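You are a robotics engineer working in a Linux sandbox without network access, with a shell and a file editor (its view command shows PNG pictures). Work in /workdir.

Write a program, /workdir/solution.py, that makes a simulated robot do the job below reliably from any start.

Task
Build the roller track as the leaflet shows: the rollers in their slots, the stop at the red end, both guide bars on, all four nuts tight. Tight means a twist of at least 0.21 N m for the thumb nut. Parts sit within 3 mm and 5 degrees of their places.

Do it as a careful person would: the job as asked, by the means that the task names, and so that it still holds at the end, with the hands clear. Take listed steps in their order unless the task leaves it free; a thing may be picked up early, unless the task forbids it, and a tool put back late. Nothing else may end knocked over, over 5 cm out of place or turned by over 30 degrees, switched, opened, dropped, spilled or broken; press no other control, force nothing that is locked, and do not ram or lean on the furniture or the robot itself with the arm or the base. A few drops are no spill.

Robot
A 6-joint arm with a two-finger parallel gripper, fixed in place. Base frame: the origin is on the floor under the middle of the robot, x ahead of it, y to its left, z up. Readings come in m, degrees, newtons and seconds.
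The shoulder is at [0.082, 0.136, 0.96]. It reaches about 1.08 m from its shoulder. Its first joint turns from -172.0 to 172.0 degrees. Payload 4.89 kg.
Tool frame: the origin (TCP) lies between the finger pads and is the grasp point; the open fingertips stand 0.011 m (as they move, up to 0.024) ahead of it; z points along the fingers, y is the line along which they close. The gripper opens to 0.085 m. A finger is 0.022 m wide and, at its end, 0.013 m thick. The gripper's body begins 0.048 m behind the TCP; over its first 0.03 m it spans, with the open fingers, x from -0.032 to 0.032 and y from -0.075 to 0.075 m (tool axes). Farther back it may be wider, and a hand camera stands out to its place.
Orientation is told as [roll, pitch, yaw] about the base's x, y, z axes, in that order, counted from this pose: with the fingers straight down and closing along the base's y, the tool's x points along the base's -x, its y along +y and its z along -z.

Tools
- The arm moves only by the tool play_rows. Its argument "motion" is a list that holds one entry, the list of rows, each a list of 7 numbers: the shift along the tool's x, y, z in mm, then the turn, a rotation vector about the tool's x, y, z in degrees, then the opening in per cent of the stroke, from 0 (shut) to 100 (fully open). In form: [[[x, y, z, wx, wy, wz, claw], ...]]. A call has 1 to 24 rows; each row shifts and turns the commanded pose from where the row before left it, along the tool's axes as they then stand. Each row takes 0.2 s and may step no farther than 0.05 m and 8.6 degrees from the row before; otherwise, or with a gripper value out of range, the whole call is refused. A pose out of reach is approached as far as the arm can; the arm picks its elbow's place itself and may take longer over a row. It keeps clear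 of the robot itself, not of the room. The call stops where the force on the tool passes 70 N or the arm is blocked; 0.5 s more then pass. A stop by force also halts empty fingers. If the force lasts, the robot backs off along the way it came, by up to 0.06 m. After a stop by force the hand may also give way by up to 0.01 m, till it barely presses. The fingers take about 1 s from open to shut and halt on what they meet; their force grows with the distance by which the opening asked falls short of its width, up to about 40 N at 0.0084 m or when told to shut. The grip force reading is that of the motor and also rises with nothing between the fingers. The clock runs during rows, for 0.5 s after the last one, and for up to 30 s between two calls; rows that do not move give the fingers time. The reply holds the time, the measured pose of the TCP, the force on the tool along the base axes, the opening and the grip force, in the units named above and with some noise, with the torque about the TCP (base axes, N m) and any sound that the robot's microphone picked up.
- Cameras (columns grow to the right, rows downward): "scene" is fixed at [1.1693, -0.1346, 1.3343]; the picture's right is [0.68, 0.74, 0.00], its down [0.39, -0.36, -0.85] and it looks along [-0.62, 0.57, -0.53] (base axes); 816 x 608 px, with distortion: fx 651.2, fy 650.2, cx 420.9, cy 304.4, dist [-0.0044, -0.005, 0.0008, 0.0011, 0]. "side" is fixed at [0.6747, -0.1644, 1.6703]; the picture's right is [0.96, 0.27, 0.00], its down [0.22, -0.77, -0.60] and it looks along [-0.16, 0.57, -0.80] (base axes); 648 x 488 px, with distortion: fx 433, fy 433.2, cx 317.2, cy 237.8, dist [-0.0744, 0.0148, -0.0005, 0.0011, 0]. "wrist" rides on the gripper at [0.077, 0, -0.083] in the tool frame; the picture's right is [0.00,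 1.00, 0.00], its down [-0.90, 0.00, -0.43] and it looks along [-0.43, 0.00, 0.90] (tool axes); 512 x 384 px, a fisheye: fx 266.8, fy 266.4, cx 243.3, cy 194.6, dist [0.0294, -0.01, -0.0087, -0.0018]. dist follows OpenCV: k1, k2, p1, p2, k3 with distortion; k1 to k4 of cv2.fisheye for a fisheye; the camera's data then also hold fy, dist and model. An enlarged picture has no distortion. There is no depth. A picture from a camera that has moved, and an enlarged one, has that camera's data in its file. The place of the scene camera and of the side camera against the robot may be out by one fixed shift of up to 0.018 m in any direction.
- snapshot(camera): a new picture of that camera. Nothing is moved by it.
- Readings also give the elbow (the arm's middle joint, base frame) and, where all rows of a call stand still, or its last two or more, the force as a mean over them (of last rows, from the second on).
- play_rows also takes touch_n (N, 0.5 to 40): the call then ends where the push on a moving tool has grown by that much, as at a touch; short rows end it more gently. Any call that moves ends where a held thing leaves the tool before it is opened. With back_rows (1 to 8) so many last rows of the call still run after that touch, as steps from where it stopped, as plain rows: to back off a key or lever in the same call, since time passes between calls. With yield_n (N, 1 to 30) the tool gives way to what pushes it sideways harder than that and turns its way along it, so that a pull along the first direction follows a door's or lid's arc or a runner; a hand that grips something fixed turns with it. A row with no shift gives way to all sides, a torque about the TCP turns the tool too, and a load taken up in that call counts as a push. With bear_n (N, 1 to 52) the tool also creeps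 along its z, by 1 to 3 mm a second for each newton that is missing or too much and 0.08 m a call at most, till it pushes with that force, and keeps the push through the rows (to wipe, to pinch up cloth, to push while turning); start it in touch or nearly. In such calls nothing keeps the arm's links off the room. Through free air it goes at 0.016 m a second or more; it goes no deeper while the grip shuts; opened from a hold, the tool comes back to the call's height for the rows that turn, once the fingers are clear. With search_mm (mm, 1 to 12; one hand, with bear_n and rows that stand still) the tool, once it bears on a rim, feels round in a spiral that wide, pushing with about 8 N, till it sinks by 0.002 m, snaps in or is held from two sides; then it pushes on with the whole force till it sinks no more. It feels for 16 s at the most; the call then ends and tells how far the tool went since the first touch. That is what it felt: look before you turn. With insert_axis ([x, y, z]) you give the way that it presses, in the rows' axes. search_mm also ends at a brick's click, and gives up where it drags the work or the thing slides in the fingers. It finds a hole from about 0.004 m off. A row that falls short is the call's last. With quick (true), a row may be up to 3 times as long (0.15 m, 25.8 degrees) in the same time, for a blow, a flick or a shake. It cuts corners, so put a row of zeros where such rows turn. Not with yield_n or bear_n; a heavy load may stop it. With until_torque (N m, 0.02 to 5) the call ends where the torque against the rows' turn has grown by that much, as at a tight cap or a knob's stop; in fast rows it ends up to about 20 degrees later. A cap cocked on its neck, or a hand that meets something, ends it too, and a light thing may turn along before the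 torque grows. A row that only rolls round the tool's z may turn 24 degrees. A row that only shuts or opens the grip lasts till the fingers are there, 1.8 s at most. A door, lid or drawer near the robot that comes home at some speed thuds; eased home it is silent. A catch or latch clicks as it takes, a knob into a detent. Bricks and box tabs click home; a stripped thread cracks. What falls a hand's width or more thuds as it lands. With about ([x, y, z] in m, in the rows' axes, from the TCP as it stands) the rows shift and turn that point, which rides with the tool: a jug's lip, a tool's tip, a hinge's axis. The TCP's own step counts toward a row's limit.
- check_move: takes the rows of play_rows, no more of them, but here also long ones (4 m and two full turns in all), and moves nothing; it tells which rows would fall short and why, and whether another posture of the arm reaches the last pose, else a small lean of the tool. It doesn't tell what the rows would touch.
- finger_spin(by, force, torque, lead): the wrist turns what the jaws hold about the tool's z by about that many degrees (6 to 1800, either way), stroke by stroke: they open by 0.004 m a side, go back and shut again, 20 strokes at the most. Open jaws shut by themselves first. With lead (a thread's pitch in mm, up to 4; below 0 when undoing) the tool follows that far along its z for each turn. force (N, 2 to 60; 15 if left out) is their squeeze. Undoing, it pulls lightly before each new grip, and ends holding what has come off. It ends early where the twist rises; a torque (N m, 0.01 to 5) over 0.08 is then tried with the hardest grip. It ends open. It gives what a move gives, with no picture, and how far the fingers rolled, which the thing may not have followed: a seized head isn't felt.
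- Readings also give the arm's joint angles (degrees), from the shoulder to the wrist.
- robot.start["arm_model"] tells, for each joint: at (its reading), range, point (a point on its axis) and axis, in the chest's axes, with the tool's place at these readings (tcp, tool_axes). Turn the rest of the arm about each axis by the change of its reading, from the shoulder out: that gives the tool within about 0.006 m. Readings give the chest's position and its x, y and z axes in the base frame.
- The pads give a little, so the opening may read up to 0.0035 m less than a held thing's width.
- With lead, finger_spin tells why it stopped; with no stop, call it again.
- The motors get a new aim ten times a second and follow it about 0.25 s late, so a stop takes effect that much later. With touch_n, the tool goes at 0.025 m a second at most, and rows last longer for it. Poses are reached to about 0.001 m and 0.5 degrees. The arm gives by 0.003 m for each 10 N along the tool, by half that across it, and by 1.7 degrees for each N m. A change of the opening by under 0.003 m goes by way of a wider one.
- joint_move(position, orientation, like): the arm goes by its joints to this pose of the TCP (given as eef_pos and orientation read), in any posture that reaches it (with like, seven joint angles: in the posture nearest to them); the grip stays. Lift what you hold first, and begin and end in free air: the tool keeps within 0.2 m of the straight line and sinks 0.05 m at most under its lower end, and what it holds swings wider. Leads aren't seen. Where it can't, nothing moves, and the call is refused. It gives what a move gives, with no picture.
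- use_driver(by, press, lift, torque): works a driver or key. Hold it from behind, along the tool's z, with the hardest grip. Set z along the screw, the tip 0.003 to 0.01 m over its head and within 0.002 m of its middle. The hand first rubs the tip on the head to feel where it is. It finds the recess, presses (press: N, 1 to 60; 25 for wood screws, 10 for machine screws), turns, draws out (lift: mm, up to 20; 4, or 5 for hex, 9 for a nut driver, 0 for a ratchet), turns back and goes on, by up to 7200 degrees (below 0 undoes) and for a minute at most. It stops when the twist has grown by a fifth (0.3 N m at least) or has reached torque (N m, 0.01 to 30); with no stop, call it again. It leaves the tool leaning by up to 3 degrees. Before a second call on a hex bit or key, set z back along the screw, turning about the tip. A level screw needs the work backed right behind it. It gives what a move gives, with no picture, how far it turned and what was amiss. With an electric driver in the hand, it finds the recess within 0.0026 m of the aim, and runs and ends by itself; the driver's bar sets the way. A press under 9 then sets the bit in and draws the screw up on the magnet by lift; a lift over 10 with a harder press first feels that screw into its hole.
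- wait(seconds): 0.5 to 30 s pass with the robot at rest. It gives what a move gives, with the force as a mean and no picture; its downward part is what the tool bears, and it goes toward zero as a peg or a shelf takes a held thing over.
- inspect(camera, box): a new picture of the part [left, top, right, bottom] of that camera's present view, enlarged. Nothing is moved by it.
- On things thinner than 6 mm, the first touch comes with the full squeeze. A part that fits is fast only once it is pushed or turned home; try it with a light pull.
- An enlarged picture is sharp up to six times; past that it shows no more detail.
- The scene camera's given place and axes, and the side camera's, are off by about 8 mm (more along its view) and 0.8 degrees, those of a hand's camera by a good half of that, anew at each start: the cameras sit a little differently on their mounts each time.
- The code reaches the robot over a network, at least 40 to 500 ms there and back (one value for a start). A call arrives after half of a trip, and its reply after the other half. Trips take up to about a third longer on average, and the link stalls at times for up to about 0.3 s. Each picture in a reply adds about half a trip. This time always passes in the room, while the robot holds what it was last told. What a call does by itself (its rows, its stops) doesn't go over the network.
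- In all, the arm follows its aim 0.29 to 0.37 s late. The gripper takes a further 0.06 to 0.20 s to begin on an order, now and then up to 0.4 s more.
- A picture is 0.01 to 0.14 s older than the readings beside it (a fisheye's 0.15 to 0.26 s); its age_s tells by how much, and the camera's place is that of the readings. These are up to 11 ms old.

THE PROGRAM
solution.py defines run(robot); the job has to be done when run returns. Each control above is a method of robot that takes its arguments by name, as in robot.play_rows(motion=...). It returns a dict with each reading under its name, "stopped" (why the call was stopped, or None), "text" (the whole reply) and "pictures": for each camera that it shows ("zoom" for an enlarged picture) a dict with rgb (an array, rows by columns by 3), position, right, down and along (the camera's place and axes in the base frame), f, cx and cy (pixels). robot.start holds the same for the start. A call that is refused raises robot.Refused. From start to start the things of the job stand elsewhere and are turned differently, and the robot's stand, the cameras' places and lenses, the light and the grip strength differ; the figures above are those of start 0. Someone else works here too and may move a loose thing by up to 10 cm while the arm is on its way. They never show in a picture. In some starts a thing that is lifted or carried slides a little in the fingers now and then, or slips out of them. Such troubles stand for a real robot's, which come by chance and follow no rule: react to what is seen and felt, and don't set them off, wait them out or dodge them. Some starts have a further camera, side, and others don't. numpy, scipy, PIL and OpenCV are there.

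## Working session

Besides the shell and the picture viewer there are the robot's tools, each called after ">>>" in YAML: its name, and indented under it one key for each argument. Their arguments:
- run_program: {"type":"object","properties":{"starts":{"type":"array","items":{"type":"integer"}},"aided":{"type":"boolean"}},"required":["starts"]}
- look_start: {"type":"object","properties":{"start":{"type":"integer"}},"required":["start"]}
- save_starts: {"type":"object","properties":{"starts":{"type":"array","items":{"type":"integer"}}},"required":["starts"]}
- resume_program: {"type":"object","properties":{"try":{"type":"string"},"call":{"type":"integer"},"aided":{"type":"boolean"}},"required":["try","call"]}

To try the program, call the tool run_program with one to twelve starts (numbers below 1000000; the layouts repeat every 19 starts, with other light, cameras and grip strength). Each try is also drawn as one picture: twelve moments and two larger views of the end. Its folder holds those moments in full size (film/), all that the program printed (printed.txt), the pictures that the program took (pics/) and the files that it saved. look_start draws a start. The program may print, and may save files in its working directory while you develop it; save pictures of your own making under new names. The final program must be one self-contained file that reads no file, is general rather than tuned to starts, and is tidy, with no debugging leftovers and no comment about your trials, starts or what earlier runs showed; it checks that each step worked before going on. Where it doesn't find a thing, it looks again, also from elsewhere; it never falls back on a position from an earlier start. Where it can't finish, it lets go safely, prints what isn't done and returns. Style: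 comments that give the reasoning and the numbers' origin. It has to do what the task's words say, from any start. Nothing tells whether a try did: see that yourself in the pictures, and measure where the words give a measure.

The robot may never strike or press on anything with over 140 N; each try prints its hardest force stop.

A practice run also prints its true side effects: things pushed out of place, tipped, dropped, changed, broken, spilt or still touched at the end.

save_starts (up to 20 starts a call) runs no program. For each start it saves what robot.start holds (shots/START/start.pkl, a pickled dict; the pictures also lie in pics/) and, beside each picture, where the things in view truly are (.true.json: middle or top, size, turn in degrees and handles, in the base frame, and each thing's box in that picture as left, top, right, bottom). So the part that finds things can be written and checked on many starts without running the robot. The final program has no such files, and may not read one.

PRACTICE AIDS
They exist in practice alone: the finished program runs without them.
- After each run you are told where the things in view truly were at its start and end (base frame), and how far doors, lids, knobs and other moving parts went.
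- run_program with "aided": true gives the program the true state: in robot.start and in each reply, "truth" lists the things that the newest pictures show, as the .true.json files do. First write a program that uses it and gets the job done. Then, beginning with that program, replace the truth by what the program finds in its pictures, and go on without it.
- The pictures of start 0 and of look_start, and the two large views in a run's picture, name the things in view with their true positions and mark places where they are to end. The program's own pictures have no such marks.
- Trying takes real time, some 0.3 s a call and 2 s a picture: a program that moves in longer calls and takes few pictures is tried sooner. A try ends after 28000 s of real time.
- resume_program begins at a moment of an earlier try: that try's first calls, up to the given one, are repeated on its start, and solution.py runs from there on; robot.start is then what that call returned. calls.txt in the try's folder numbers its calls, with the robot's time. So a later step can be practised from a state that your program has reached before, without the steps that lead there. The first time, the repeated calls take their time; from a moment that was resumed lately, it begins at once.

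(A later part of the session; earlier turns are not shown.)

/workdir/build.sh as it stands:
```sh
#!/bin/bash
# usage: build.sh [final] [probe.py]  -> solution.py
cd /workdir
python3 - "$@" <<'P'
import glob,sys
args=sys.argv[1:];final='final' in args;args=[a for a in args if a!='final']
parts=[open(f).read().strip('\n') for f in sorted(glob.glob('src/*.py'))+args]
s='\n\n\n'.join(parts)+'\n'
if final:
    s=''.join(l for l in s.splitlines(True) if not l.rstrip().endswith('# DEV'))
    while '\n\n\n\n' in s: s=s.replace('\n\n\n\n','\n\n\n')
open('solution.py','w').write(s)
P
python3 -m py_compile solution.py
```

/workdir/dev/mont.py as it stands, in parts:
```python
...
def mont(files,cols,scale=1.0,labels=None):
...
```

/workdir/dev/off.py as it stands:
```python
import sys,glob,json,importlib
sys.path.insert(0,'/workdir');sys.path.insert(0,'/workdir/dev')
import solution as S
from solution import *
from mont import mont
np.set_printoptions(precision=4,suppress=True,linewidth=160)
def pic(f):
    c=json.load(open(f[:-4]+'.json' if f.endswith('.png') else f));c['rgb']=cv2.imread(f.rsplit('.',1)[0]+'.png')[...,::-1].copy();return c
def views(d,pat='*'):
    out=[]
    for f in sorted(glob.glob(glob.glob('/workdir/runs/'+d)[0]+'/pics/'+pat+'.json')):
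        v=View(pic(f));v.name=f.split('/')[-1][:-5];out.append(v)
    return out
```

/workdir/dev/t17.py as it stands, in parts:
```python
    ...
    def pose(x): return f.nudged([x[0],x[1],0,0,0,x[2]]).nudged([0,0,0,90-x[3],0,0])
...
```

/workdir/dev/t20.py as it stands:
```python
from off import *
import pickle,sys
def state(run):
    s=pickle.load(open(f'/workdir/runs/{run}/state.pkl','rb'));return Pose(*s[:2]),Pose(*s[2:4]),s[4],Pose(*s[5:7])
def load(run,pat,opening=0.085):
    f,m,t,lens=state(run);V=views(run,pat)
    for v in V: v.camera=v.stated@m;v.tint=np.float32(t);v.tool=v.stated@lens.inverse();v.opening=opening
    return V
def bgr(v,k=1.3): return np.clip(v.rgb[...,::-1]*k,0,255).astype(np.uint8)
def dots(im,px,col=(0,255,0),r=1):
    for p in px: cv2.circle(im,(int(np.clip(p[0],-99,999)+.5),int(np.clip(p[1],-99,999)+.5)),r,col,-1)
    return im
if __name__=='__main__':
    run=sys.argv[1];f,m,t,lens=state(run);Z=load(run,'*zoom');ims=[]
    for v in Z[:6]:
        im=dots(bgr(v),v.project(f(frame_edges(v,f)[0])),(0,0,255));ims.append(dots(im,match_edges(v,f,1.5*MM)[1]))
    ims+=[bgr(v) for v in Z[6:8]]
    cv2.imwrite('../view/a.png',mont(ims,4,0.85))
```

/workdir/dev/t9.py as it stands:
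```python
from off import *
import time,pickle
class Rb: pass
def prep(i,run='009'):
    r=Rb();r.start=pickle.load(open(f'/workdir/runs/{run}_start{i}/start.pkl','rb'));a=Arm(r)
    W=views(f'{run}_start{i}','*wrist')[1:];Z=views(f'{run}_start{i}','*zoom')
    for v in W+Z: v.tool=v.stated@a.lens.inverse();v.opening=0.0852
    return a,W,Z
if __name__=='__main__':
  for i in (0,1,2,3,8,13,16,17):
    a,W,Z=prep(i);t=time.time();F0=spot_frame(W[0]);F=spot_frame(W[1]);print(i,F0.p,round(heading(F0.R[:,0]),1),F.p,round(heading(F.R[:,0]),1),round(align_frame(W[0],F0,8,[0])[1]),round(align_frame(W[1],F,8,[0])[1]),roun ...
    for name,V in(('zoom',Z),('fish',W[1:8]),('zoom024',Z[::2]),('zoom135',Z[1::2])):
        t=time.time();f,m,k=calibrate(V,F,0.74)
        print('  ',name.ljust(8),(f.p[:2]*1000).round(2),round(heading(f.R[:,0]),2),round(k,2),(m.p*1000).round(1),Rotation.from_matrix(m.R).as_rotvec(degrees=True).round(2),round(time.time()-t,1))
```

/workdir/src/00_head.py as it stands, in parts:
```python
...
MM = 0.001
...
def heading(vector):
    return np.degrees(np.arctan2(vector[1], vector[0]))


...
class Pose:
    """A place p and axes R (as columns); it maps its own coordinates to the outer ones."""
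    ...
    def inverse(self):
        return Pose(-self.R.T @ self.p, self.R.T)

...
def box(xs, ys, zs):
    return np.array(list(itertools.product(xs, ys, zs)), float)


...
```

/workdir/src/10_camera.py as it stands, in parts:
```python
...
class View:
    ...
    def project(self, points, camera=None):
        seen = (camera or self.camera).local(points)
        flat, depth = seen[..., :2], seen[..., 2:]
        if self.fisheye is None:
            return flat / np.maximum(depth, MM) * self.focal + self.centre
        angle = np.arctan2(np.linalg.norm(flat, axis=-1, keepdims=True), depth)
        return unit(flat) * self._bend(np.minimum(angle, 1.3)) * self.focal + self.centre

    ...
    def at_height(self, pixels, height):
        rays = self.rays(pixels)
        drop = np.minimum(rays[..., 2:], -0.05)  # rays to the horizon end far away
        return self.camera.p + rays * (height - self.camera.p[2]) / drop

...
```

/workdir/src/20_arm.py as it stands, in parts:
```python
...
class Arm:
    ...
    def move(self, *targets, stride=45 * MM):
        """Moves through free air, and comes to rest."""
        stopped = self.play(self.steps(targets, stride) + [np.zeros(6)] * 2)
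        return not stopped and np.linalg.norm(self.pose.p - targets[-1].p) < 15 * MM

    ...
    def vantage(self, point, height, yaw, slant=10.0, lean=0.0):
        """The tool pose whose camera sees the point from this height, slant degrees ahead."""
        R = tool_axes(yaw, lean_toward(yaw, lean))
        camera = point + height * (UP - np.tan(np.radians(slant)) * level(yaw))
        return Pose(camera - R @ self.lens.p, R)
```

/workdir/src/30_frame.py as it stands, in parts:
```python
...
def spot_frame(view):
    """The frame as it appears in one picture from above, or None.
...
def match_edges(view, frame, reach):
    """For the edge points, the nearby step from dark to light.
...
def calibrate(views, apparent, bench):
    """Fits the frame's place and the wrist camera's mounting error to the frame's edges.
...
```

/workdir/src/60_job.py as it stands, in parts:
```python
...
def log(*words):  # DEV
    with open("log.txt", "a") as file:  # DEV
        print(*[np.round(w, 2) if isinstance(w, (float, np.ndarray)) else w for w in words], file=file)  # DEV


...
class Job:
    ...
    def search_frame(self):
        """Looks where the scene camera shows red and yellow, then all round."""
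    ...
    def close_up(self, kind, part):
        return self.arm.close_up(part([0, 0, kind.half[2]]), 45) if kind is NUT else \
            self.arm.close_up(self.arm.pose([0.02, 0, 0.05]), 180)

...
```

>>> run_program:
  starts: [4]
  aided: true

```text
start 4: the program crashed; ended at 423 s after 275 calls; force stops 0; side effects: roller is still touched; picture: runs/012_start4/film.png
truly, at the start (base frame, m): track roller middle [0.142, 0.779, 0.766], turned -59.0 degrees; track roller middle [0.171, 0.731, 0.766], turned -59.0 degrees; track roller middle [0.199, 0.683, 0.766], turned -59.0 degrees; track roller middle [0.228, 0.635, 0.766], turned -59.0 degrees; track roller middle [0.6, 0.267, 0.766], turned -45.0 degrees; track roller middle [0.64, 0.228, 0.766], turned -45.0 degrees; track roller middle [0.679, 0.188, 0.766], turned -45.0 degrees; track roller middle [0.719, 0.149, 0.766], turned -45.0 degrees; end stop middle [0.323, 0.849, 0.761], turned 30.0 degrees; guide bar middle [0.649, 0.607, 0.748], turned 138.0 degrees; guide bar middle [0.52, 0.565, 0.748], turned -43.0 degrees; thumb nut middle [0.732, 0.411, 0.749], turned -50.0 degrees; thumb nut middle [0.736, 0.345, 0.749], turned -146.0 degrees; thumb nut middle [0.653, 0.513, 0.749], turned -176.0 degrees; thumb nut middle [0.842, 0.506, 0.749], turned 163.0 degrees; roller holder middle [0.185, 0.707, 0.755], turned -59.0 degrees
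truly, at the end (base frame, m): track roller middle [0.142, 0.779, 0.766], turned -59.0 degrees; track roller middle [0.357, 0.541, 0.776], turned -45.0 degrees; track roller middle [0.324, 0.572, 0.776], turned -45.0 degrees; track roller middle [0.292, 0.604, 0.776], turned -45.0 degrees; track roller middle [0.389, 0.51, 0.776], turned -45.0 degrees; track roller middle [0.421, 0.478, 0.776], turned -45.0 degrees; track roller middle [0.452, 0.444, 0.802], turned -45.0 degrees; track roller middle [0.72, 0.148, 0.766], turned -45.0 degrees; end stop middle [0.323, 0.849, 0.761], turned 30.0 degrees; guide bar middle [0.649, 0.607, 0.748], turned 138.0 degrees; guide bar middle [0.52, 0.565, 0.748], turned -43.0 degrees; thumb nut middle [0.732, 0.411, 0.749], turned -50.0 degrees; thumb nut middle [0.736, 0.345, 0.749], turned -146.0 degrees; thumb nut middle [0.653, 0.513, 0.749], turned -176.0 degrees; thumb nut middle [0.842, 0.506, 0.749], turned 163.0 degrees; roller holder middle [0.66, 0.207, 0.755], turned -45.0 degrees
Traceback (most recent call last):
  File "solution.py", line 1174, in run
    job.build()
    ~~~~~~~~~^^
  File "solution.py", line 1149, in build
    self.build_in(ROLLER, self.frame.nudged([x / MM, 0, SLOT_FLOOR / MM + 4, 0, 0, 90]), 25 * MM)
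    ~~~~~~~~~~~~~^^^^^^^^^^^^^^^^^^^^^^^^^^^^^^^^^^^^^^^^^^^^^^^^^^^^^^^^^^^^^^^^^^^^^^^^^^^^^^^^
  File "solution.py", line 1138, in build_in
    if self.seat(kind, self.fetch(kind, place), place, entry):
       ~~~~~~~~~^^^^^^^^^^^^^^^^^^^^^^^^^^^^^^^^^^^^^^^^^^^^^
  File "solution.py", line 1127, in seat
    raise Failure(f"a {kind.name} does not go into its place")
<run_path>.Failure: a roller does not go into its place
```

```bash
cd /workdir && cat runs/012_start4/log.txt | cut -c1-170
```

```text
frame [420.6 476.8 740. ] [  0.    0.  -45.3] mount [-4.3 -4.4 -9.6] [0.1 0.8 0.4] 255
survey [8, 1, 2, 4] end -0.54 [  3.8 381.5 133.5] [64.  0.  6.]
locate roller [-244.7  -19.3   20. ] [ 0.   0.  75.3] [-246.3  -25.5   25.7] [ 0.   0.5 75.7]
near [-246.3  -25.5   26.2] [ 0.   0.6 75.8] grasp [ 0.   0.  15.8] [180.   0. 180.] 37.0
take: miss [-0.1   0.24  1.  ] [0.1 0.8 0.6] None
lifted [ 0.1  0.  15. ] [-180.     0.4  179.9] 24.2 [-0.15 -0.24 -1.1 ] [-0.02 -0.02  0.02]
in hand [-0.6 -1.9 14.3] [180.    1.4 179.8]
entry [-0.38 -0.43 24.57]
seat [ 0.96 -0.5   1.27] [ 0.3 -0.9 -1.6] [0.03 0.   0.07] touched
sits roller 6152 1.0
locate roller [-299.1   -6.    20. ] [ 0.   0.  75.4] [-300.4  -11.9   25.4] [ 0.   0.4 75.7]
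near [-300.3  -11.6   25.3] [ 0.   0.1 75.7] grasp [-0.   0.  15.8] [180.   0. 180.] 37.0
take: miss [-0.26 -1.68 -0.09] [0.5 0.2 0.6] None
lifted [-0.1  0.  16. ] [179.9   0.  179.8] 24.1 [ 0.27 -0.19 -0.91] [-0.01 -0.04 -0.06]
in hand [-0.6 -1.7 15.1] [179.9   0.6 179.9]
entry [-0.39 -0.11 24.85]
seat [ 1.45 -0.52  0.85] [ 1.5 -0.4 -1.1] [ 0.01 -0.01  0.11] touched
sits roller 6204 1.0
locate roller [-353.3    7.3   20. ] [ 0.   0.  75.8] [-354.6    1.4   26. ] [-0.   0.7 75.7]
near [-354.8    1.6   26.1] [-0.   0.6 75.8] grasp [-0.  -0.  15.8] [180.   0. 180.] 37.0
take: miss [ 1.38 -0.14  0.73] [-0.2 -0.2  0.8] None
lifted [ 0.2  0.  15.6] [ 180.    -0.3 -180. ] 24.6 [-0.24  0.19 -0.84] [-0.02 -0.01 -0.02]
in hand [-0.5 -1.8 15.6] [180.    0.9 180. ]
entry [-0.24  0.26 25.34]
seat [ 0.74  1.25 -0.06] [ 3.  -3.2  0. ] [-0.01 -0.02  0.1 ] touched
sits roller 6242 1.0
locate roller [277.  -14.2  20. ] [ 0.   0.  90.3] [276.6 -19.8  23.5] [ 0.  -0.8 90.3]
near [276.6 -20.1  26.1] [ 0.   0.3 90.3] grasp [ 0.   0.  15.8] [180.   0. 180.] 37.0
take: miss [-1.17 -1.17 -0.53] [-0.3  0.6  0.3] None
lifted [ 0.1  0.  15.1] [-1.800e+02 -1.000e-01 -1.799e+02] 24.5 [-0.17 -0.4  -0.73] [-0.01  0.03  0.02]
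in hand [-0.9 -1.8 15.5] [-180.     0.9 -179.9]
entry [-1.000e-02  1.900e-01  2.508e+01]
seat [0.63 0.12 7.98] [ 2.6 -2.4 -0.9] [-0.06 -0.02  0.09] touched
in hand [-0.9 -1.9 15.6] [-180.     0.8 -179.8]
entry [-0.65  0.19 25.53]
seat [0.77 0.06 7.13] [ 1.4 -1.9  0.1] [-0.12  0.04  0.11] touched
in hand [-0.9 -1.9 15.5] [-180.     0.8 -179.8]
entry [-0.51 -0.32 25.14]
seat [ 0.98 -0.24  0.14] [ 0.8 -0.1 -0.9] [ 0.01  0.02 -0.01] touched
sits roller 6261 0.98
locate roller [333.1 -13.4  20. ] [ 0.   0.  90.1] [333.1 -19.3  23.4] [-0.  -1.1 90.2]
near [333.  -19.3  24.8] [-0.  -0.6 90.2] grasp [-0.   0.  15.8] [180.   0. 180.] 37.0
take: miss [-0.46 -0.1   0.36] [ 0.3 -0.1 -0.3] None
lifted [ 0.5  0.  15.4] [-179.8    0.   179.9] 24.2 [-0.1   0.12 -0.85] [0.   0.   0.04]
in hand [-0.3 -1.8 14.4] [-1.798e+02  1.000e-01  1.800e+02]
entry [-0.23 -0.35 25.01]
seat [0.48 0.36 7.81] [ 2.2 -0.5 -0.8] [-0.07 -0.04 -0.06] touched
in hand [-0.3 -1.9 14.3] [-179.8    0.  -179.9]
entry [ 1.03 -0.56 25.4 ]
seat [0.53 0.21 8.4 ] [ 0.8 -0.1  0.4] [-0.01  0.01  0.  ] touched
in hand [-0.3 -1.9 14.3] [-1.798e+02  1.000e-01 -1.799e+02]
entry [ 0.09 -0.   24.67]
seat [0.86 0.78 0.77] [ 1.9 -3.1 -2. ] [ 0.   -0.05  0.03] touched
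sits roller 6277 0.97
locate roller [389.5 -13.2  20. ] [ 0.   0.  90.1] [389.6 -18.8  23. ] [-0.  -1.3 90.1]
near [389.5 -18.7  24.4] [-0.  -0.8 90.2] grasp [ 0.   0.  15.8] [180.   0. 180.] 37.0
take: miss [-0.04  0.51  0.71] [-0.5 -0.4 -0.6] None
lifted [-0.   0.  15.1] [-179.7   -0.2  179.8] 24.4 [-0.39  0.02 -0.92] [-0.02 -0.03  0.  ]
in hand [-1.1 -1.8 14. ] [-179.7   -0.3  179.9]
entry [-0.56 -0.09 25.23]
seat [0.5  0.55 7.63] [ 1.1 -2.4 -0.8] [ 0.01 -0.01  0.03] touched
in hand [-0.1 -1.7 11.5] [-179.7   -1.9 -179.8]
entry [-0.28  0.73 25.18]
seat [ 0.85 -0.11  3.18] [-0.5 -0.1 -0.8] [ 0.01  0.02 -0.03] touched
in hand [-0.1 -1.7 11.5] [-179.7   -2.6 -179.8]
entry [ 0.28 -0.27 24.99]
seat [0.7  0.44 3.19] [ 1.9 -3.  -0.5] [-0.04  0.02  0.02] touched
in hand [-1.  -1.9 13.4] [-179.7   -1.6 -179.9]
entry [-0.81 -0.77 25.38]
seat [-0.32  0.57 18.98] [0.4 0.9 0.5] [ 0.    0.02 -0.01] touched
in hand [ 0.  -1.7 11.1] [-179.7   -3.2 -179.6]
entry [ 0.21 -0.74 24.41]
seat [ 0.42 -0.1  13.21] [-0.4 -1.  -0.4] [-0.01 -0.01  0.05] touched
in hand [-0.  -1.8 10.9] [-179.7   -3.  -179.7]
entry [-1.55  0.2  24.47]
seat [ 0.51 -0.71  3.87] [-0.6  0.3 -1.3] [0.04 0.   0.  ] touched
```

```bash
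cd /workdir/dev; cat t21.py; cat > t24.py <<'E'
from t20 import *
ims=[]
for run in ('011_start4','012_start4'):
    f,m,t,lens=state(run);Z=load(run,'*zoom')[:6]
    for v in Z:
        pts,px,n=match_edges(v,f,2.5*MM)
        miss=np.sum((v.project(f(pts))-px)*n,1)/v.focal[0]*np.linalg.norm(f(pts)-v.camera.p,axis=1)/MM
        im=bgr(v)
        for p,e,nn in zip(px,miss,n):
            cv2.line(im,tuple(np.int32(p)),tuple(np.int32(p+nn*e*30)),(0,255,0) if abs(e)<.4 else (0,0,255),1)
        ims.append(im)
        print(run,v.name,len(pts),np.sum(abs(miss)<.4),np.round(np.median(abs(miss)),2),json.load(open(f'../runs/{run}/pics/{v.name}.json')).get('age_s'))
cv2.imwrite('../view/a.png',mont(ims,4,0.9))
E
python3 t24.py
```

```text
from t20 import *
from t9 import prep
run='010_start4';Z=load(run,'*zoom')[:6];W=load(run,'*wrist')
for v in Z+W: v.camera=v.stated;v.tint=np.ones(3,np.float32)
def go(Z,W):
    F=spot_frame(W[1]);F0=spot_frame(W[0]);f,m,k=calibrate([Z[2]]+Z[:2]+Z[3:],F,0.74);print([round(edge_contrast(w,G,[G],8)[0]) for w,G in zip(W,(F0,F))],show(f),show(m),k)
go(Z,W[1:])
for i in (0,1,2,3,8,13,16,17):
    a,W,Z=prep(i);go(Z,W)
011_start4 007_zoom 50 44 0.15 0.204
011_start4 010_zoom 52 42 0.2 0.215
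011_start4 012_zoom 34 34 0.18 0.205
011_start4 015_zoom 42 23 0.36 0.206
011_start4 017_zoom 43 43 0.15 0.205
011_start4 020_zoom 48 43 0.16 0.215
012_start4 007_zoom 50 43 0.09 0.23
012_start4 010_zoom 51 48 0.11 0.232
012_start4 012_zoom 36 36 0.07 0.218
012_start4 015_zoom 48 19 0.52 0.217
012_start4 017_zoom 51 51 0.06 0.205
012_start4 020_zoom 52 51 0.11 0.228
```

View /workdir/view/a.png

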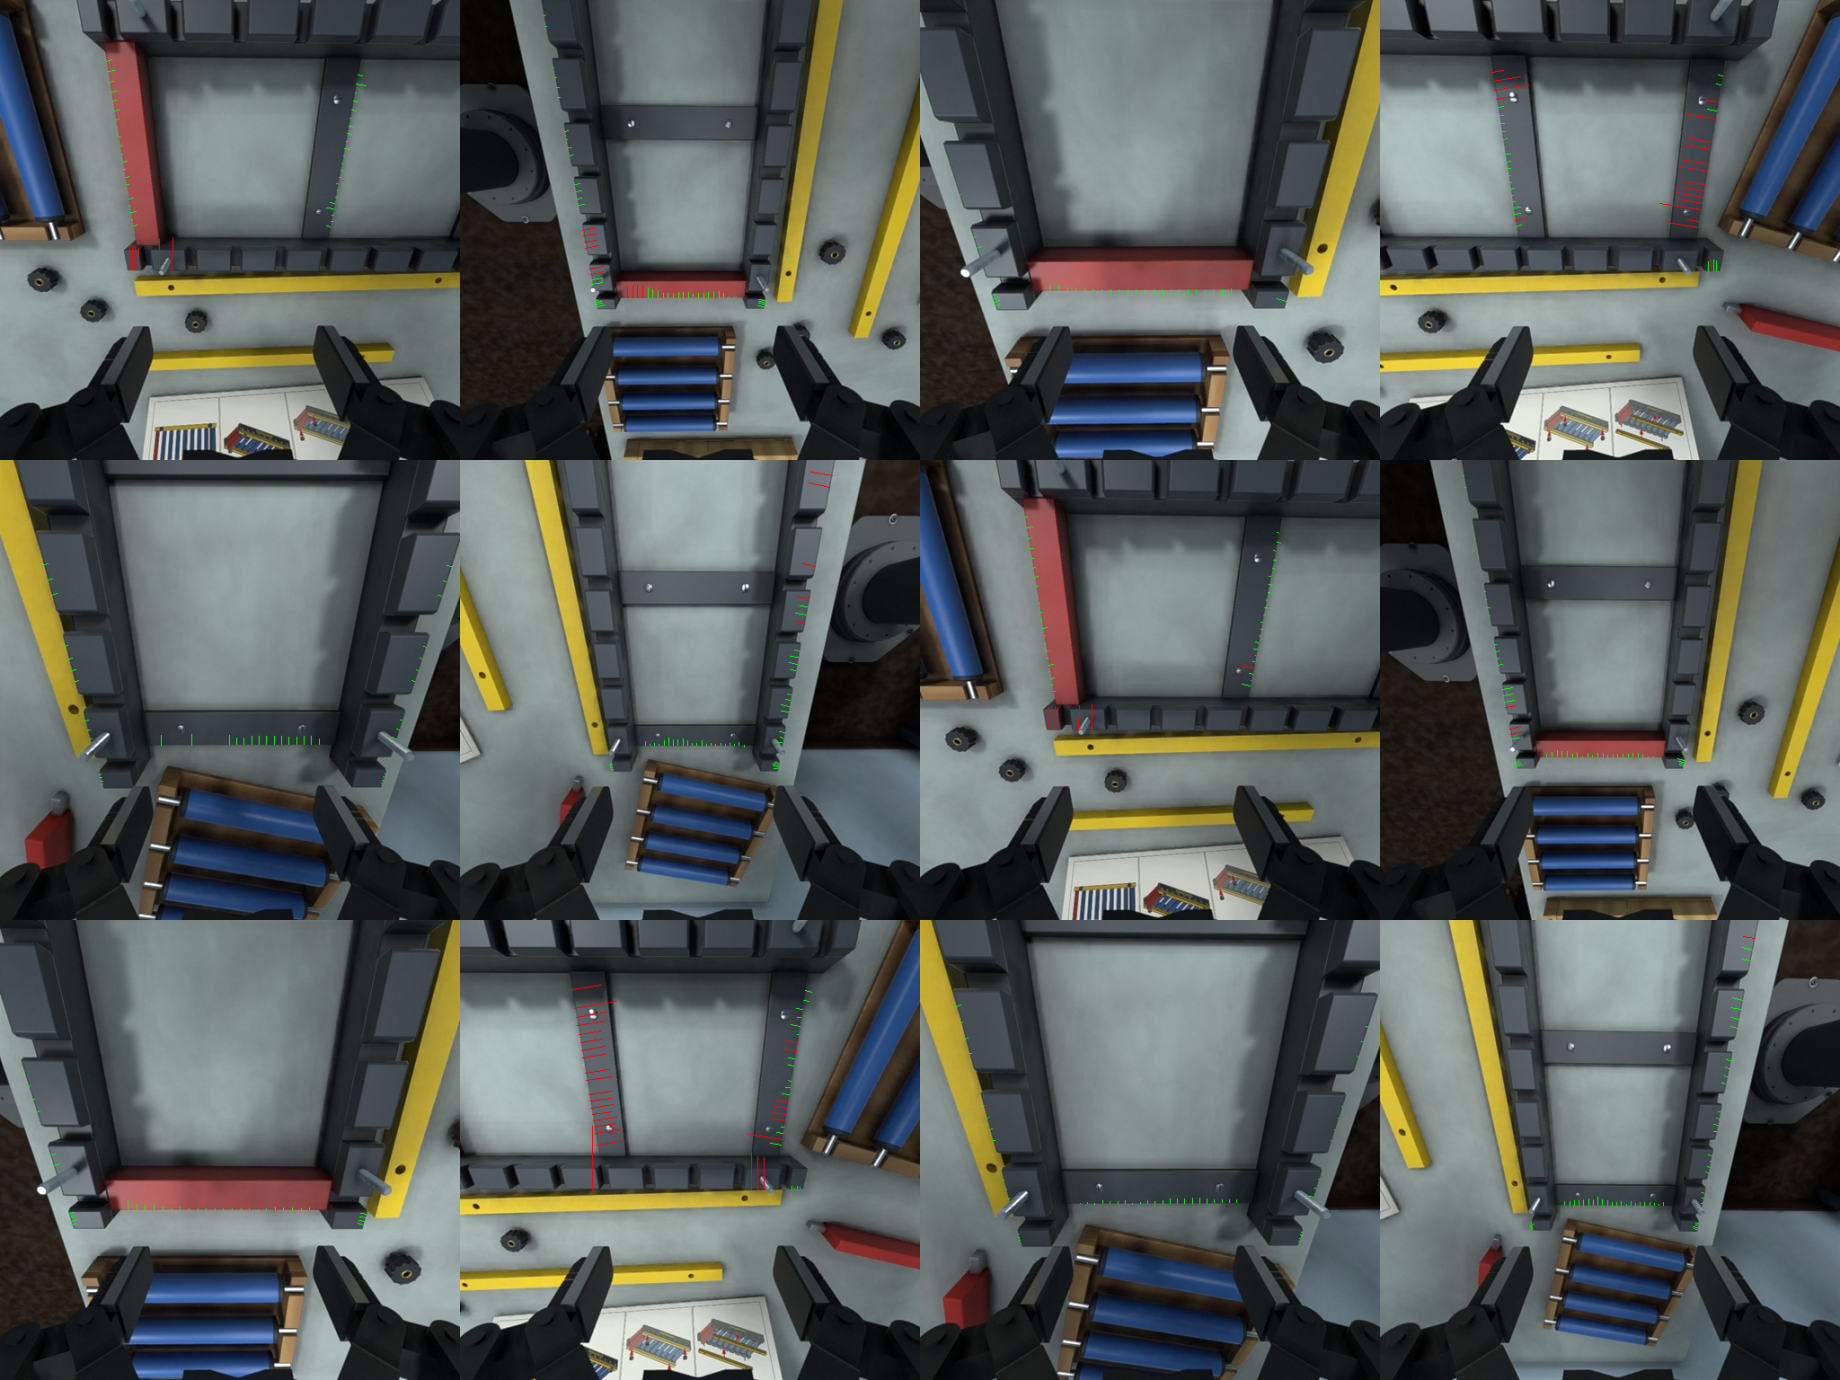

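```bash
cd /workdir && python3 - <<'E'
import cv2,numpy as np
a,b=[cv2.imread(f'runs/{r}/pics/000_wrist.png',0).astype(np.float32) for r in('011_start4','012_start4')]
print(np.abs(a-b).mean(),cv2.phaseCorrelate(a,b))
E
cat > dev/p_lag.py <<'E'
def run(robot):
    import time
    job=Job(robot);arm=job.arm
    job.search_frame()
    across=heading(job.frame.R[:,1])
    for x, height, yaw in ((0.09, 0.27, 0), (0.04, 0.3, -90), (0.11, 0.19, -90),
                                   (-0.09, 0.27, 0), (-0.1, 0.19, 90), (-0.04, 0.3, 90)):
        arm.move(arm.vantage(job.frame([x, 0, 0]), height, across + yaw, slant=0))
        p0=arm.pose
        vs=[]
        for k in range(4):
            vs.append(arm.close_up(arm.pose([0, 0, 0.5]), 170))
            if k>0: robot.wait(seconds=1.0)
        g=[v.rgb[20:300,:,1].astype(np.float32) for v in vs]
        win=cv2.createHanningWindow(g[0].shape[::-1],cv2.CV_32F)
        for v,im in zip(vs[:-1],g):
            M=np.eye(2,3,dtype=np.float32)
            _,M=cv2.findTransformECC(g[-1],im,M,cv2.MOTION_EUCLIDEAN,(3,50,1e-6),None,5)
            c=np.array([256,200.]);P=vs[-1].at_height(c,0.76)
            d=vs[-1].stated.inverse()@v.stated
            log(x,height,yaw,'img',M@[*c,1]-c,'pose',v.project(P)-c,d.p/MM,Rotation.from_matrix(d.R).as_rotvec(degrees=True))
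E
./build.sh dev/p_lag.py
```

```text
0.0 ((0.0, -5.684341886080802e-14), 1.0000000000014713)
```

>>> run_program:
  starts: [4]
  aided: true

```text
start 4: the program ran to its end; ended at 62 s after 52 calls; force stops 0; side effects: none; picture: runs/013_start4/film.png
truly, at the start (base frame, m): track roller middle [0.142, 0.779, 0.766], turned -59.0 degrees; track roller middle [0.171, 0.731, 0.766], turned -59.0 degrees; track roller middle [0.199, 0.683, 0.766], turned -59.0 degrees; track roller middle [0.228, 0.635, 0.766], turned -59.0 degrees; track roller middle [0.6, 0.267, 0.766], turned -45.0 degrees; track roller middle [0.64, 0.228, 0.766], turned -45.0 degrees; track roller middle [0.679, 0.188, 0.766], turned -45.0 degrees; track roller middle [0.719, 0.149, 0.766], turned -45.0 degrees; end stop middle [0.323, 0.849, 0.761], turned 30.0 degrees; guide bar middle [0.649, 0.607, 0.748], turned 138.0 degrees; guide bar middle [0.52, 0.565, 0.748], turned -43.0 degrees; thumb nut middle [0.732, 0.411, 0.749], turned -50.0 degrees; thumb nut middle [0.736, 0.345, 0.749], turned -146.0 degrees; thumb nut middle [0.653, 0.513, 0.749], turned -176.0 degrees; thumb nut middle [0.842, 0.506, 0.749], turned 163.0 degrees; roller holder middle [0.185, 0.707, 0.755], turned -59.0 degrees
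truly, at the end (base frame, m): track roller middle [0.142, 0.779, 0.766], turned -59.0 degrees; track roller middle [0.171, 0.731, 0.766], turned -59.0 degrees; track roller middle [0.199, 0.683, 0.766], turned -59.0 degrees; track roller middle [0.228, 0.635, 0.766], turned -59.0 degrees; track roller middle [0.6, 0.267, 0.766], turned -45.0 degrees; track roller middle [0.64, 0.228, 0.766], turned -45.0 degrees; track roller middle [0.679, 0.188, 0.766], turned -45.0 degrees; track roller middle [0.719, 0.149, 0.766], turned -45.0 degrees; end stop middle [0.323, 0.849, 0.761], turned 30.0 degrees; guide bar middle [0.649, 0.607, 0.748], turned 138.0 degrees; guide bar middle [0.52, 0.565, 0.748], turned -43.0 degrees; thumb nut middle [0.732, 0.411, 0.749], turned -50.0 degrees; thumb nut middle [0.736, 0.345, 0.749], turned -146.0 degrees; thumb nut middle [0.653, 0.513, 0.749], turned -176.0 degrees; thumb nut middle [0.842, 0.506, 0.749], turned 163.0 degrees; roller holder middle [0.185, 0.707, 0.755], turned -59.0 degrees
```

```bash
cd /workdir && cat runs/013_start4/log.txt; tail -12 runs/013_start4/calls.txt | cut -c1-150
```

```text
0.09 0.27 0 img [0.07 0.15] pose [0.01 0.11] [0. 0. 0.] [ 0.02 -0.    0.  ]
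0.09 0.27 0 img [0.11 0.15] pose [0.04 0.06] [0. 0. 0.] [ 0.01 -0.01 -0.01]
0.09 0.27 0 img [-0.01  0.  ] pose [-0.  0.] [0. 0. 0.] [0. 0. 0.]
0.04 0.3 -90 img [-0.03 -0.04] pose [ 0.02 -0.01] [0. 0. 0.] [-0.   -0.01  0.02]
0.04 0.3 -90 img [0.01 0.01] pose [ 0.02 -0.  ] [0. 0. 0.] [-0. -0.  0.]
0.04 0.3 -90 img [-0.01 -0.02] pose [-0.01  0.  ] [0. 0. 0.] [0. 0. 0.]
0.11 0.19 -90 img [-0.05  0.17] pose [0.03 0.06] [ 0.   -0.04  0.09] [ 0.01 -0.01 -0.  ]
0.11 0.19 -90 img [0.03 0.07] pose [ 0.01 -0.02] [0. 0. 0.] [-0. -0.  0.]
0.11 0.19 -90 img [0.02 0.01] pose [ 0.03 -0.02] [0. 0. 0.] [-0. -0. -0.]
-0.09 0.27 0 img [-0.28  0.19] pose [-0.29 -0.06] [0.49 0.02 0.12] [ 0.   -0.23  0.43]
-0.09 0.27 0 img [-0.25  0.12] pose [-0.16 -0.03] [ 0.14  0.   -0.  ] [-0.01 -0.03  0.08]
-0.09 0.27 0 img [-0.   -0.03] pose [-0.08 -0.09] [0.07 0.06 0.03] [0. 0. 0.]
-0.1 0.19 90 img [-0.03 -0.12] pose [ 0.   -0.02] [-0.   -0.04  0.09] [-0.01  0.   -0.01]
-0.1 0.19 90 img [ 0.02 -0.03] pose [ 0.01 -0.04] [0. 0. 0.] [-0.01 -0.   -0.  ]
-0.1 0.19 90 img [-0.02 -0.03] pose [ 0. -0.] [0. 0. 0.] [0. 0. 0.]
-0.04 0.3 90 img [0.08 0.08] pose [0.09 0.1 ] [-0.07 -0.02 -0.12] [ 0. -0. -0.]
-0.04 0.3 90 img [0.   0.08] pose [0.   0.04] [0. 0. 0.] [ 0.01 -0.   -0.  ]
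-0.04 0.3 90 img [ 0.   -0.01] pose [ 0.01 -0.01] [0. 0. 0.] [-0. -0. -0.]
41 51.1 s inspect
42 52.8 s wait
43 53.0 s inspect
44 54.7 s wait
45 56.6 s play_rows
46 56.7 s inspect
47 56.9 s inspect
48 58.6 s wait
49 58.7 s inspect
50 60.4 s wait
51 60.5 s inspect
52 62.2 s wait
```

```bash
cd /workdir/dev; cat > t25.py <<'E'
from t20 import *
def go(Z,W,name):
    for v in Z+W: v.camera=v.stated
    F=spot_frame(W[1]);f,m,k=calibrate(Z,F,0.74)
    r=[]
    for v in Z:
        v.camera=v.stated@m
        pts,px,n=match_edges(v,f,1.5*MM)
        miss=np.sum((v.project(f(pts))-px)*n,1)/v.focal[0]*np.linalg.norm(f(pts)-v.camera.p,axis=1)/MM
        r.append(np.median(abs(miss)))
    print(name,np.round(f.p/MM,2),round(heading(f.R[:,0]),2),m.p/MM,Rotation.from_matrix(m.R).as_rotvec(degrees=True).round(2),k,np.round(r,2))
    return f,m
if __name__=='__main__':
    W=load('012_start4','*wrist')
    for run in('011_start4','012_start4'): go(load(run,'*zoom')[:6],load(run,'*wrist')[1:],run)
    import shutil;shutil.copy('../runs/012_start4/state.pkl','../runs/013_start4/')
    Z=load('013_start4','*zoom');W=load('013_start4','*wrist')[1:]
    for k in range(4): go(Z[k::4],W,k)
E
python3 t25.py
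```

```text
011_start4 [420.52 476.69 740.01] -44.91 [-2.1846 -4.2801 -9.6996] [ 0.11  0.58 -0.09] 244 [0.13 0.19 0.19 0.37 0.15 0.14]
012_start4 [420.61 476.78 739.99] -45.27 [-4.2842 -4.392  -9.6535] [0.09 0.76 0.37] 255 [0.09 0.12 0.08 0.52 0.07 0.13]
0 [420.57 476.74 740.02] -45.2 [-4.3166 -4.4361 -9.4262] [0.13 0.85 0.29] 254 [0.17 0.09 0.06 0.38 0.05 0.05]
1 [420.56 476.76 740.02] -45.18 [-4.1646 -4.4441 -9.3006] [0.15 0.83 0.26] 244 [0.18 0.18 0.06 0.44 0.09 0.13]
2 [420.58 476.76 740.02] -45.14 [-4.0701 -4.4731 -9.3524] [0.13 0.83 0.22] 260 [0.21 0.15 0.07 0.14 0.06 0.1 ]
3 [420.57 476.76 740.02] -45.13 [-4.0814 -4.4775 -9.3811] [0.12 0.84 0.21] 262 [0.2  0.13 0.07 0.17 0.06 0.07]
```

```bash
cd /workdir/dev; cat > t26.py <<'E'
from t20 import *
Z=load('011_start4','*zoom')[:6]
print([ (v.focal,v.centre) for v in Z][:2])
im=np.sort([v.rgb for v in Z],axis=0)[-2]
v=Z[0]
big=cv2.resize(np.clip(255*(im[340:512,:,::-1]/255.)**0.6,0,255).astype(np.uint8),None,fx=3.5,fy=3.5,interpolation=cv2.INTER_CUBIC)
for s in(-1,1):
  for x in(-11,11):
    for z in (10.8,-26.7):
      for y in (42.6,):
        p=(v.project(v.tool(np.array([x,s*y,z])*MM))-[0,340]+.5)*3.5-.5
        cv2.circle(big,tuple(np.int32(p+.5)),3,(0,0,255),-1)
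cv2.imwrite('../view/a.png',big)
E
python3 t26.py
```

```text
[(array([273.2, 273.2]), array([256.4, 305.7])), (array([273.2, 273.2]), array([256.4, 305.7]))]
```

View /workdir/view/a.png

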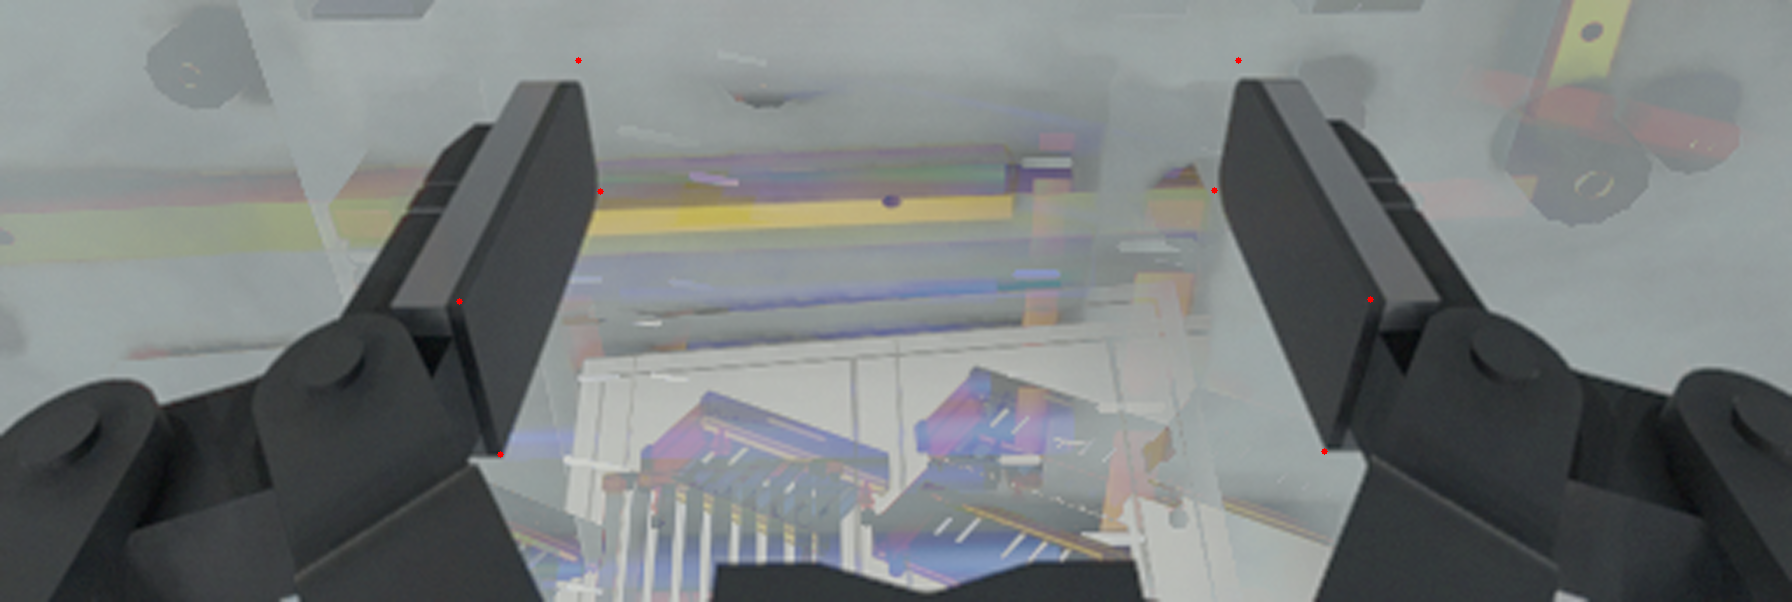

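```bash
cd /workdir/dev; cat t9.py | head -30; cat > t27.py <<'E'
from t20 import *
from t9 import prep
import os
def sets():
    out=[]
    for i in (0,1,2,3,8,13,16,17):
        a,W,Z=prep(i);out.append((f'9_{i}',Z,W[1]))
    for run in('010_start4','011_start4','012_start4'):
        Z=load(run,'*zoom')[:6];W=load(run,'*wrist')
        if run[:3]=='010': Z=[Z[2]]+Z[:2]+Z[3:]
        out.append((run,Z,W[2]))
    Z=load('013_start4','*zoom');out.append(('013',Z[3::4],load('013_start4','*wrist')[2]))
    res=[]
    for n,Z,w in out:
        for v in Z+[w]: v.camera=v.stated;v.tint=np.ones(3,np.float32)
        fn=f'/workdir/view/c0_{n}.pkl'
        if not os.path.exists(fn):
            f,m,k=calibrate(Z,spot_frame(w),0.74);pickle.dump((f.p,f.R,m.p,m.R),open(fn,'wb'))
        p,R,mp,mR=pickle.load(open(fn,'rb'));f=Pose(p,R);m=Pose(mp,mR)
        for v in Z: v.camera=v.stated@m
        res.append((n,Z,f,m,w))
    return res
if __name__=='__main__':
    ims=[]
    for n,Z,f,m,w in sets():
        print(n,(f.p/MM).round(1),round(heading(f.R[:,0]),2),(m.p/MM).round(1),Rotation.from_matrix(m.R).as_rotvec(degrees=True).round(2),[tuple(v.centre) for v in Z[:2]],Z[0].opening)
        v=Z[0];im=np.sort([v.rgb for v in Z],axis=0)[-2]
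        c=v.project(v.tool([0,0,-.005]))
        y0=int(c[1])-55;x0=int(c[0])-170
        im=cv2.copyMakeBorder(im,0,80,0,0,cv2.BORDER_CONSTANT)
        big=cv2.resize(np.clip(255*(im[y0:y0+125,x0:x0+340,::-1]/255.)**0.6,0,255).astype(np.uint8),None,fx=1.8,fy=1.8,interpolation=cv2.INTER_CUBIC)
        for P in box((-11,11),(-42.6,42.6),(10.8,-26.7)):
            p=(v.project(v.tool(P*MM))-[x0,y0]+.5)*1.8-.5
            cv2.circle(big,tuple(np.int32(p+.5)),2,(0,0,255),-1)
        ims.append(big)
    cv2.imwrite('../view/a.png',mont(ims,3,1))
E
python3 t27.py
```

```text
from off import *
import time,pickle
class Rb: pass
def prep(i,run='009'):
    r=Rb();r.start=pickle.load(open(f'/workdir/runs/{run}_start{i}/start.pkl','rb'));a=Arm(r)
    W=views(f'{run}_start{i}','*wrist')[1:];Z=views(f'{run}_start{i}','*zoom')
    for v in W+Z: v.tool=v.stated@a.lens.inverse();v.opening=0.0852
    return a,W,Z
if __name__=='__main__':
  for i in (0,1,2,3,8,13,16,17):
    a,W,Z=prep(i);t=time.time();F0=spot_frame(W[0]);F=spot_frame(W[1]);print(i,F0.p,round(heading(F0.R[:,0]),1),F.p,round(heading(F.R[:,0]),1),round(align_frame(W[0],F0,8,[0])[1]),round(align_frame(W[1],F,8,[0])[1]),round(time.time()-t,1))
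    for name,V in(('zoom',Z),('fish',W[1:8]),('zoom024',Z[::2]),('zoom135',Z[1::2])):
        t=time.time();f,m,k=calibrate(V,F,0.74)
        print('  ',name.ljust(8),(f.p[:2]*1000).round(2),round(heading(f.R[:,0]),2),round(k,2),(m.p*1000).round(1),Rotation.from_matrix(m.R).as_rotvec(degrees=True).round(2),round(time.time()-t,1))
9_0 [455.4 442.6 740. ] -44.98 [-3.1 -4.6 10.4] [ 0.38 -0.21  0.26] [(np.float64(258.8), np.float64(381.9)), (np.float64(251.8), np.float64(312.5))] 0.0852
9_1 [526.2 444.  740. ] -44.93 [-3.  -2.8 -1.2] [ 0.11  0.05 -0.17] [(np.float64(251.8), np.float64(382.1)), (np.float64(254.2), np.float64(316.7))] 0.0852
9_2 [456.  441.6 740. ] -44.96 [-0.2 -4.2  5.6] [ 0.12  0.16 -0.24] [(np.float64(258.8), np.float64(381.9)), (np.float64(251.8), np.float64(314.8))] 0.0852
9_3 [492.2 477.  740. ] -44.92 [-0.6 -2.1 -2. ] [ 0.24 -0.14  0.24] [(np.float64(258.8), np.float64(381.9)), (np.float64(261.2), np.float64(312.8))] 0.0852
9_8 [385.2 371.5 740. ] -45.04 [2.7 0.8 3.6] [-0.11  0.5   0.2 ] [(np.float64(258.8), np.float64(381.9)), (np.float64(258.8), np.float64(314.7))] 0.0852
9_13 [491.9 477.7 740. ] -44.96 [0.7 6.2 0.6] [ 0.43  0.66 -0.2 ] [(np.float64(254.2), np.float64(381.7)), (np.float64(258.7), np.float64(310.4))] 0.0852
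9_16 [420.6 335.5 740. ] -44.97 [-3.3  0.9 -0.9] [ 0.08  0.36 -0.18] [(np.float64(251.8), np.float64(382.1)), (np.float64(258.7), np.float64(310.4))] 0.0852
9_17 [349.3 407.  740. ] -45.04 [ 0.1  0.1 10.9] [ 0.65  0.15 -0.06] [(np.float64(261.3), np.float64(382.1)), (np.float64(254.1), np.float64(314.5))] 0.0852
010_start4 [420.6 476.8 740. ] -45.1 [-3.3 -4.5 -9.7] [0.1  0.65 0.15] [(np.float64(256.4), np.float64(305.7)), (np.float64(256.4), np.float64(305.7))] 0.085
011_start4 [420.5 476.7 740. ] -44.91 [-2.1 -4.3 -9.7] [ 0.11  0.57 -0.11] [(np.float64(256.4), np.float64(305.7)), (np.float64(256.4), np.float64(305.7))] 0.085
012_start4 [420.6 476.8 740. ] -45.28 [-4.3 -4.4 -9.6] [0.09 0.75 0.37] [(np.float64(256.4), np.float64(305.7)), (np.float64(256.4), np.float64(305.7))] 0.085
013 [420.6 476.8 740. ] -45.13 [-4.1 -4.5 -9.4] [0.12 0.84 0.21] [(np.float64(256.4), np.float64(305.7)), (np.float64(256.4), np.float64(305.7))] 0.085
```

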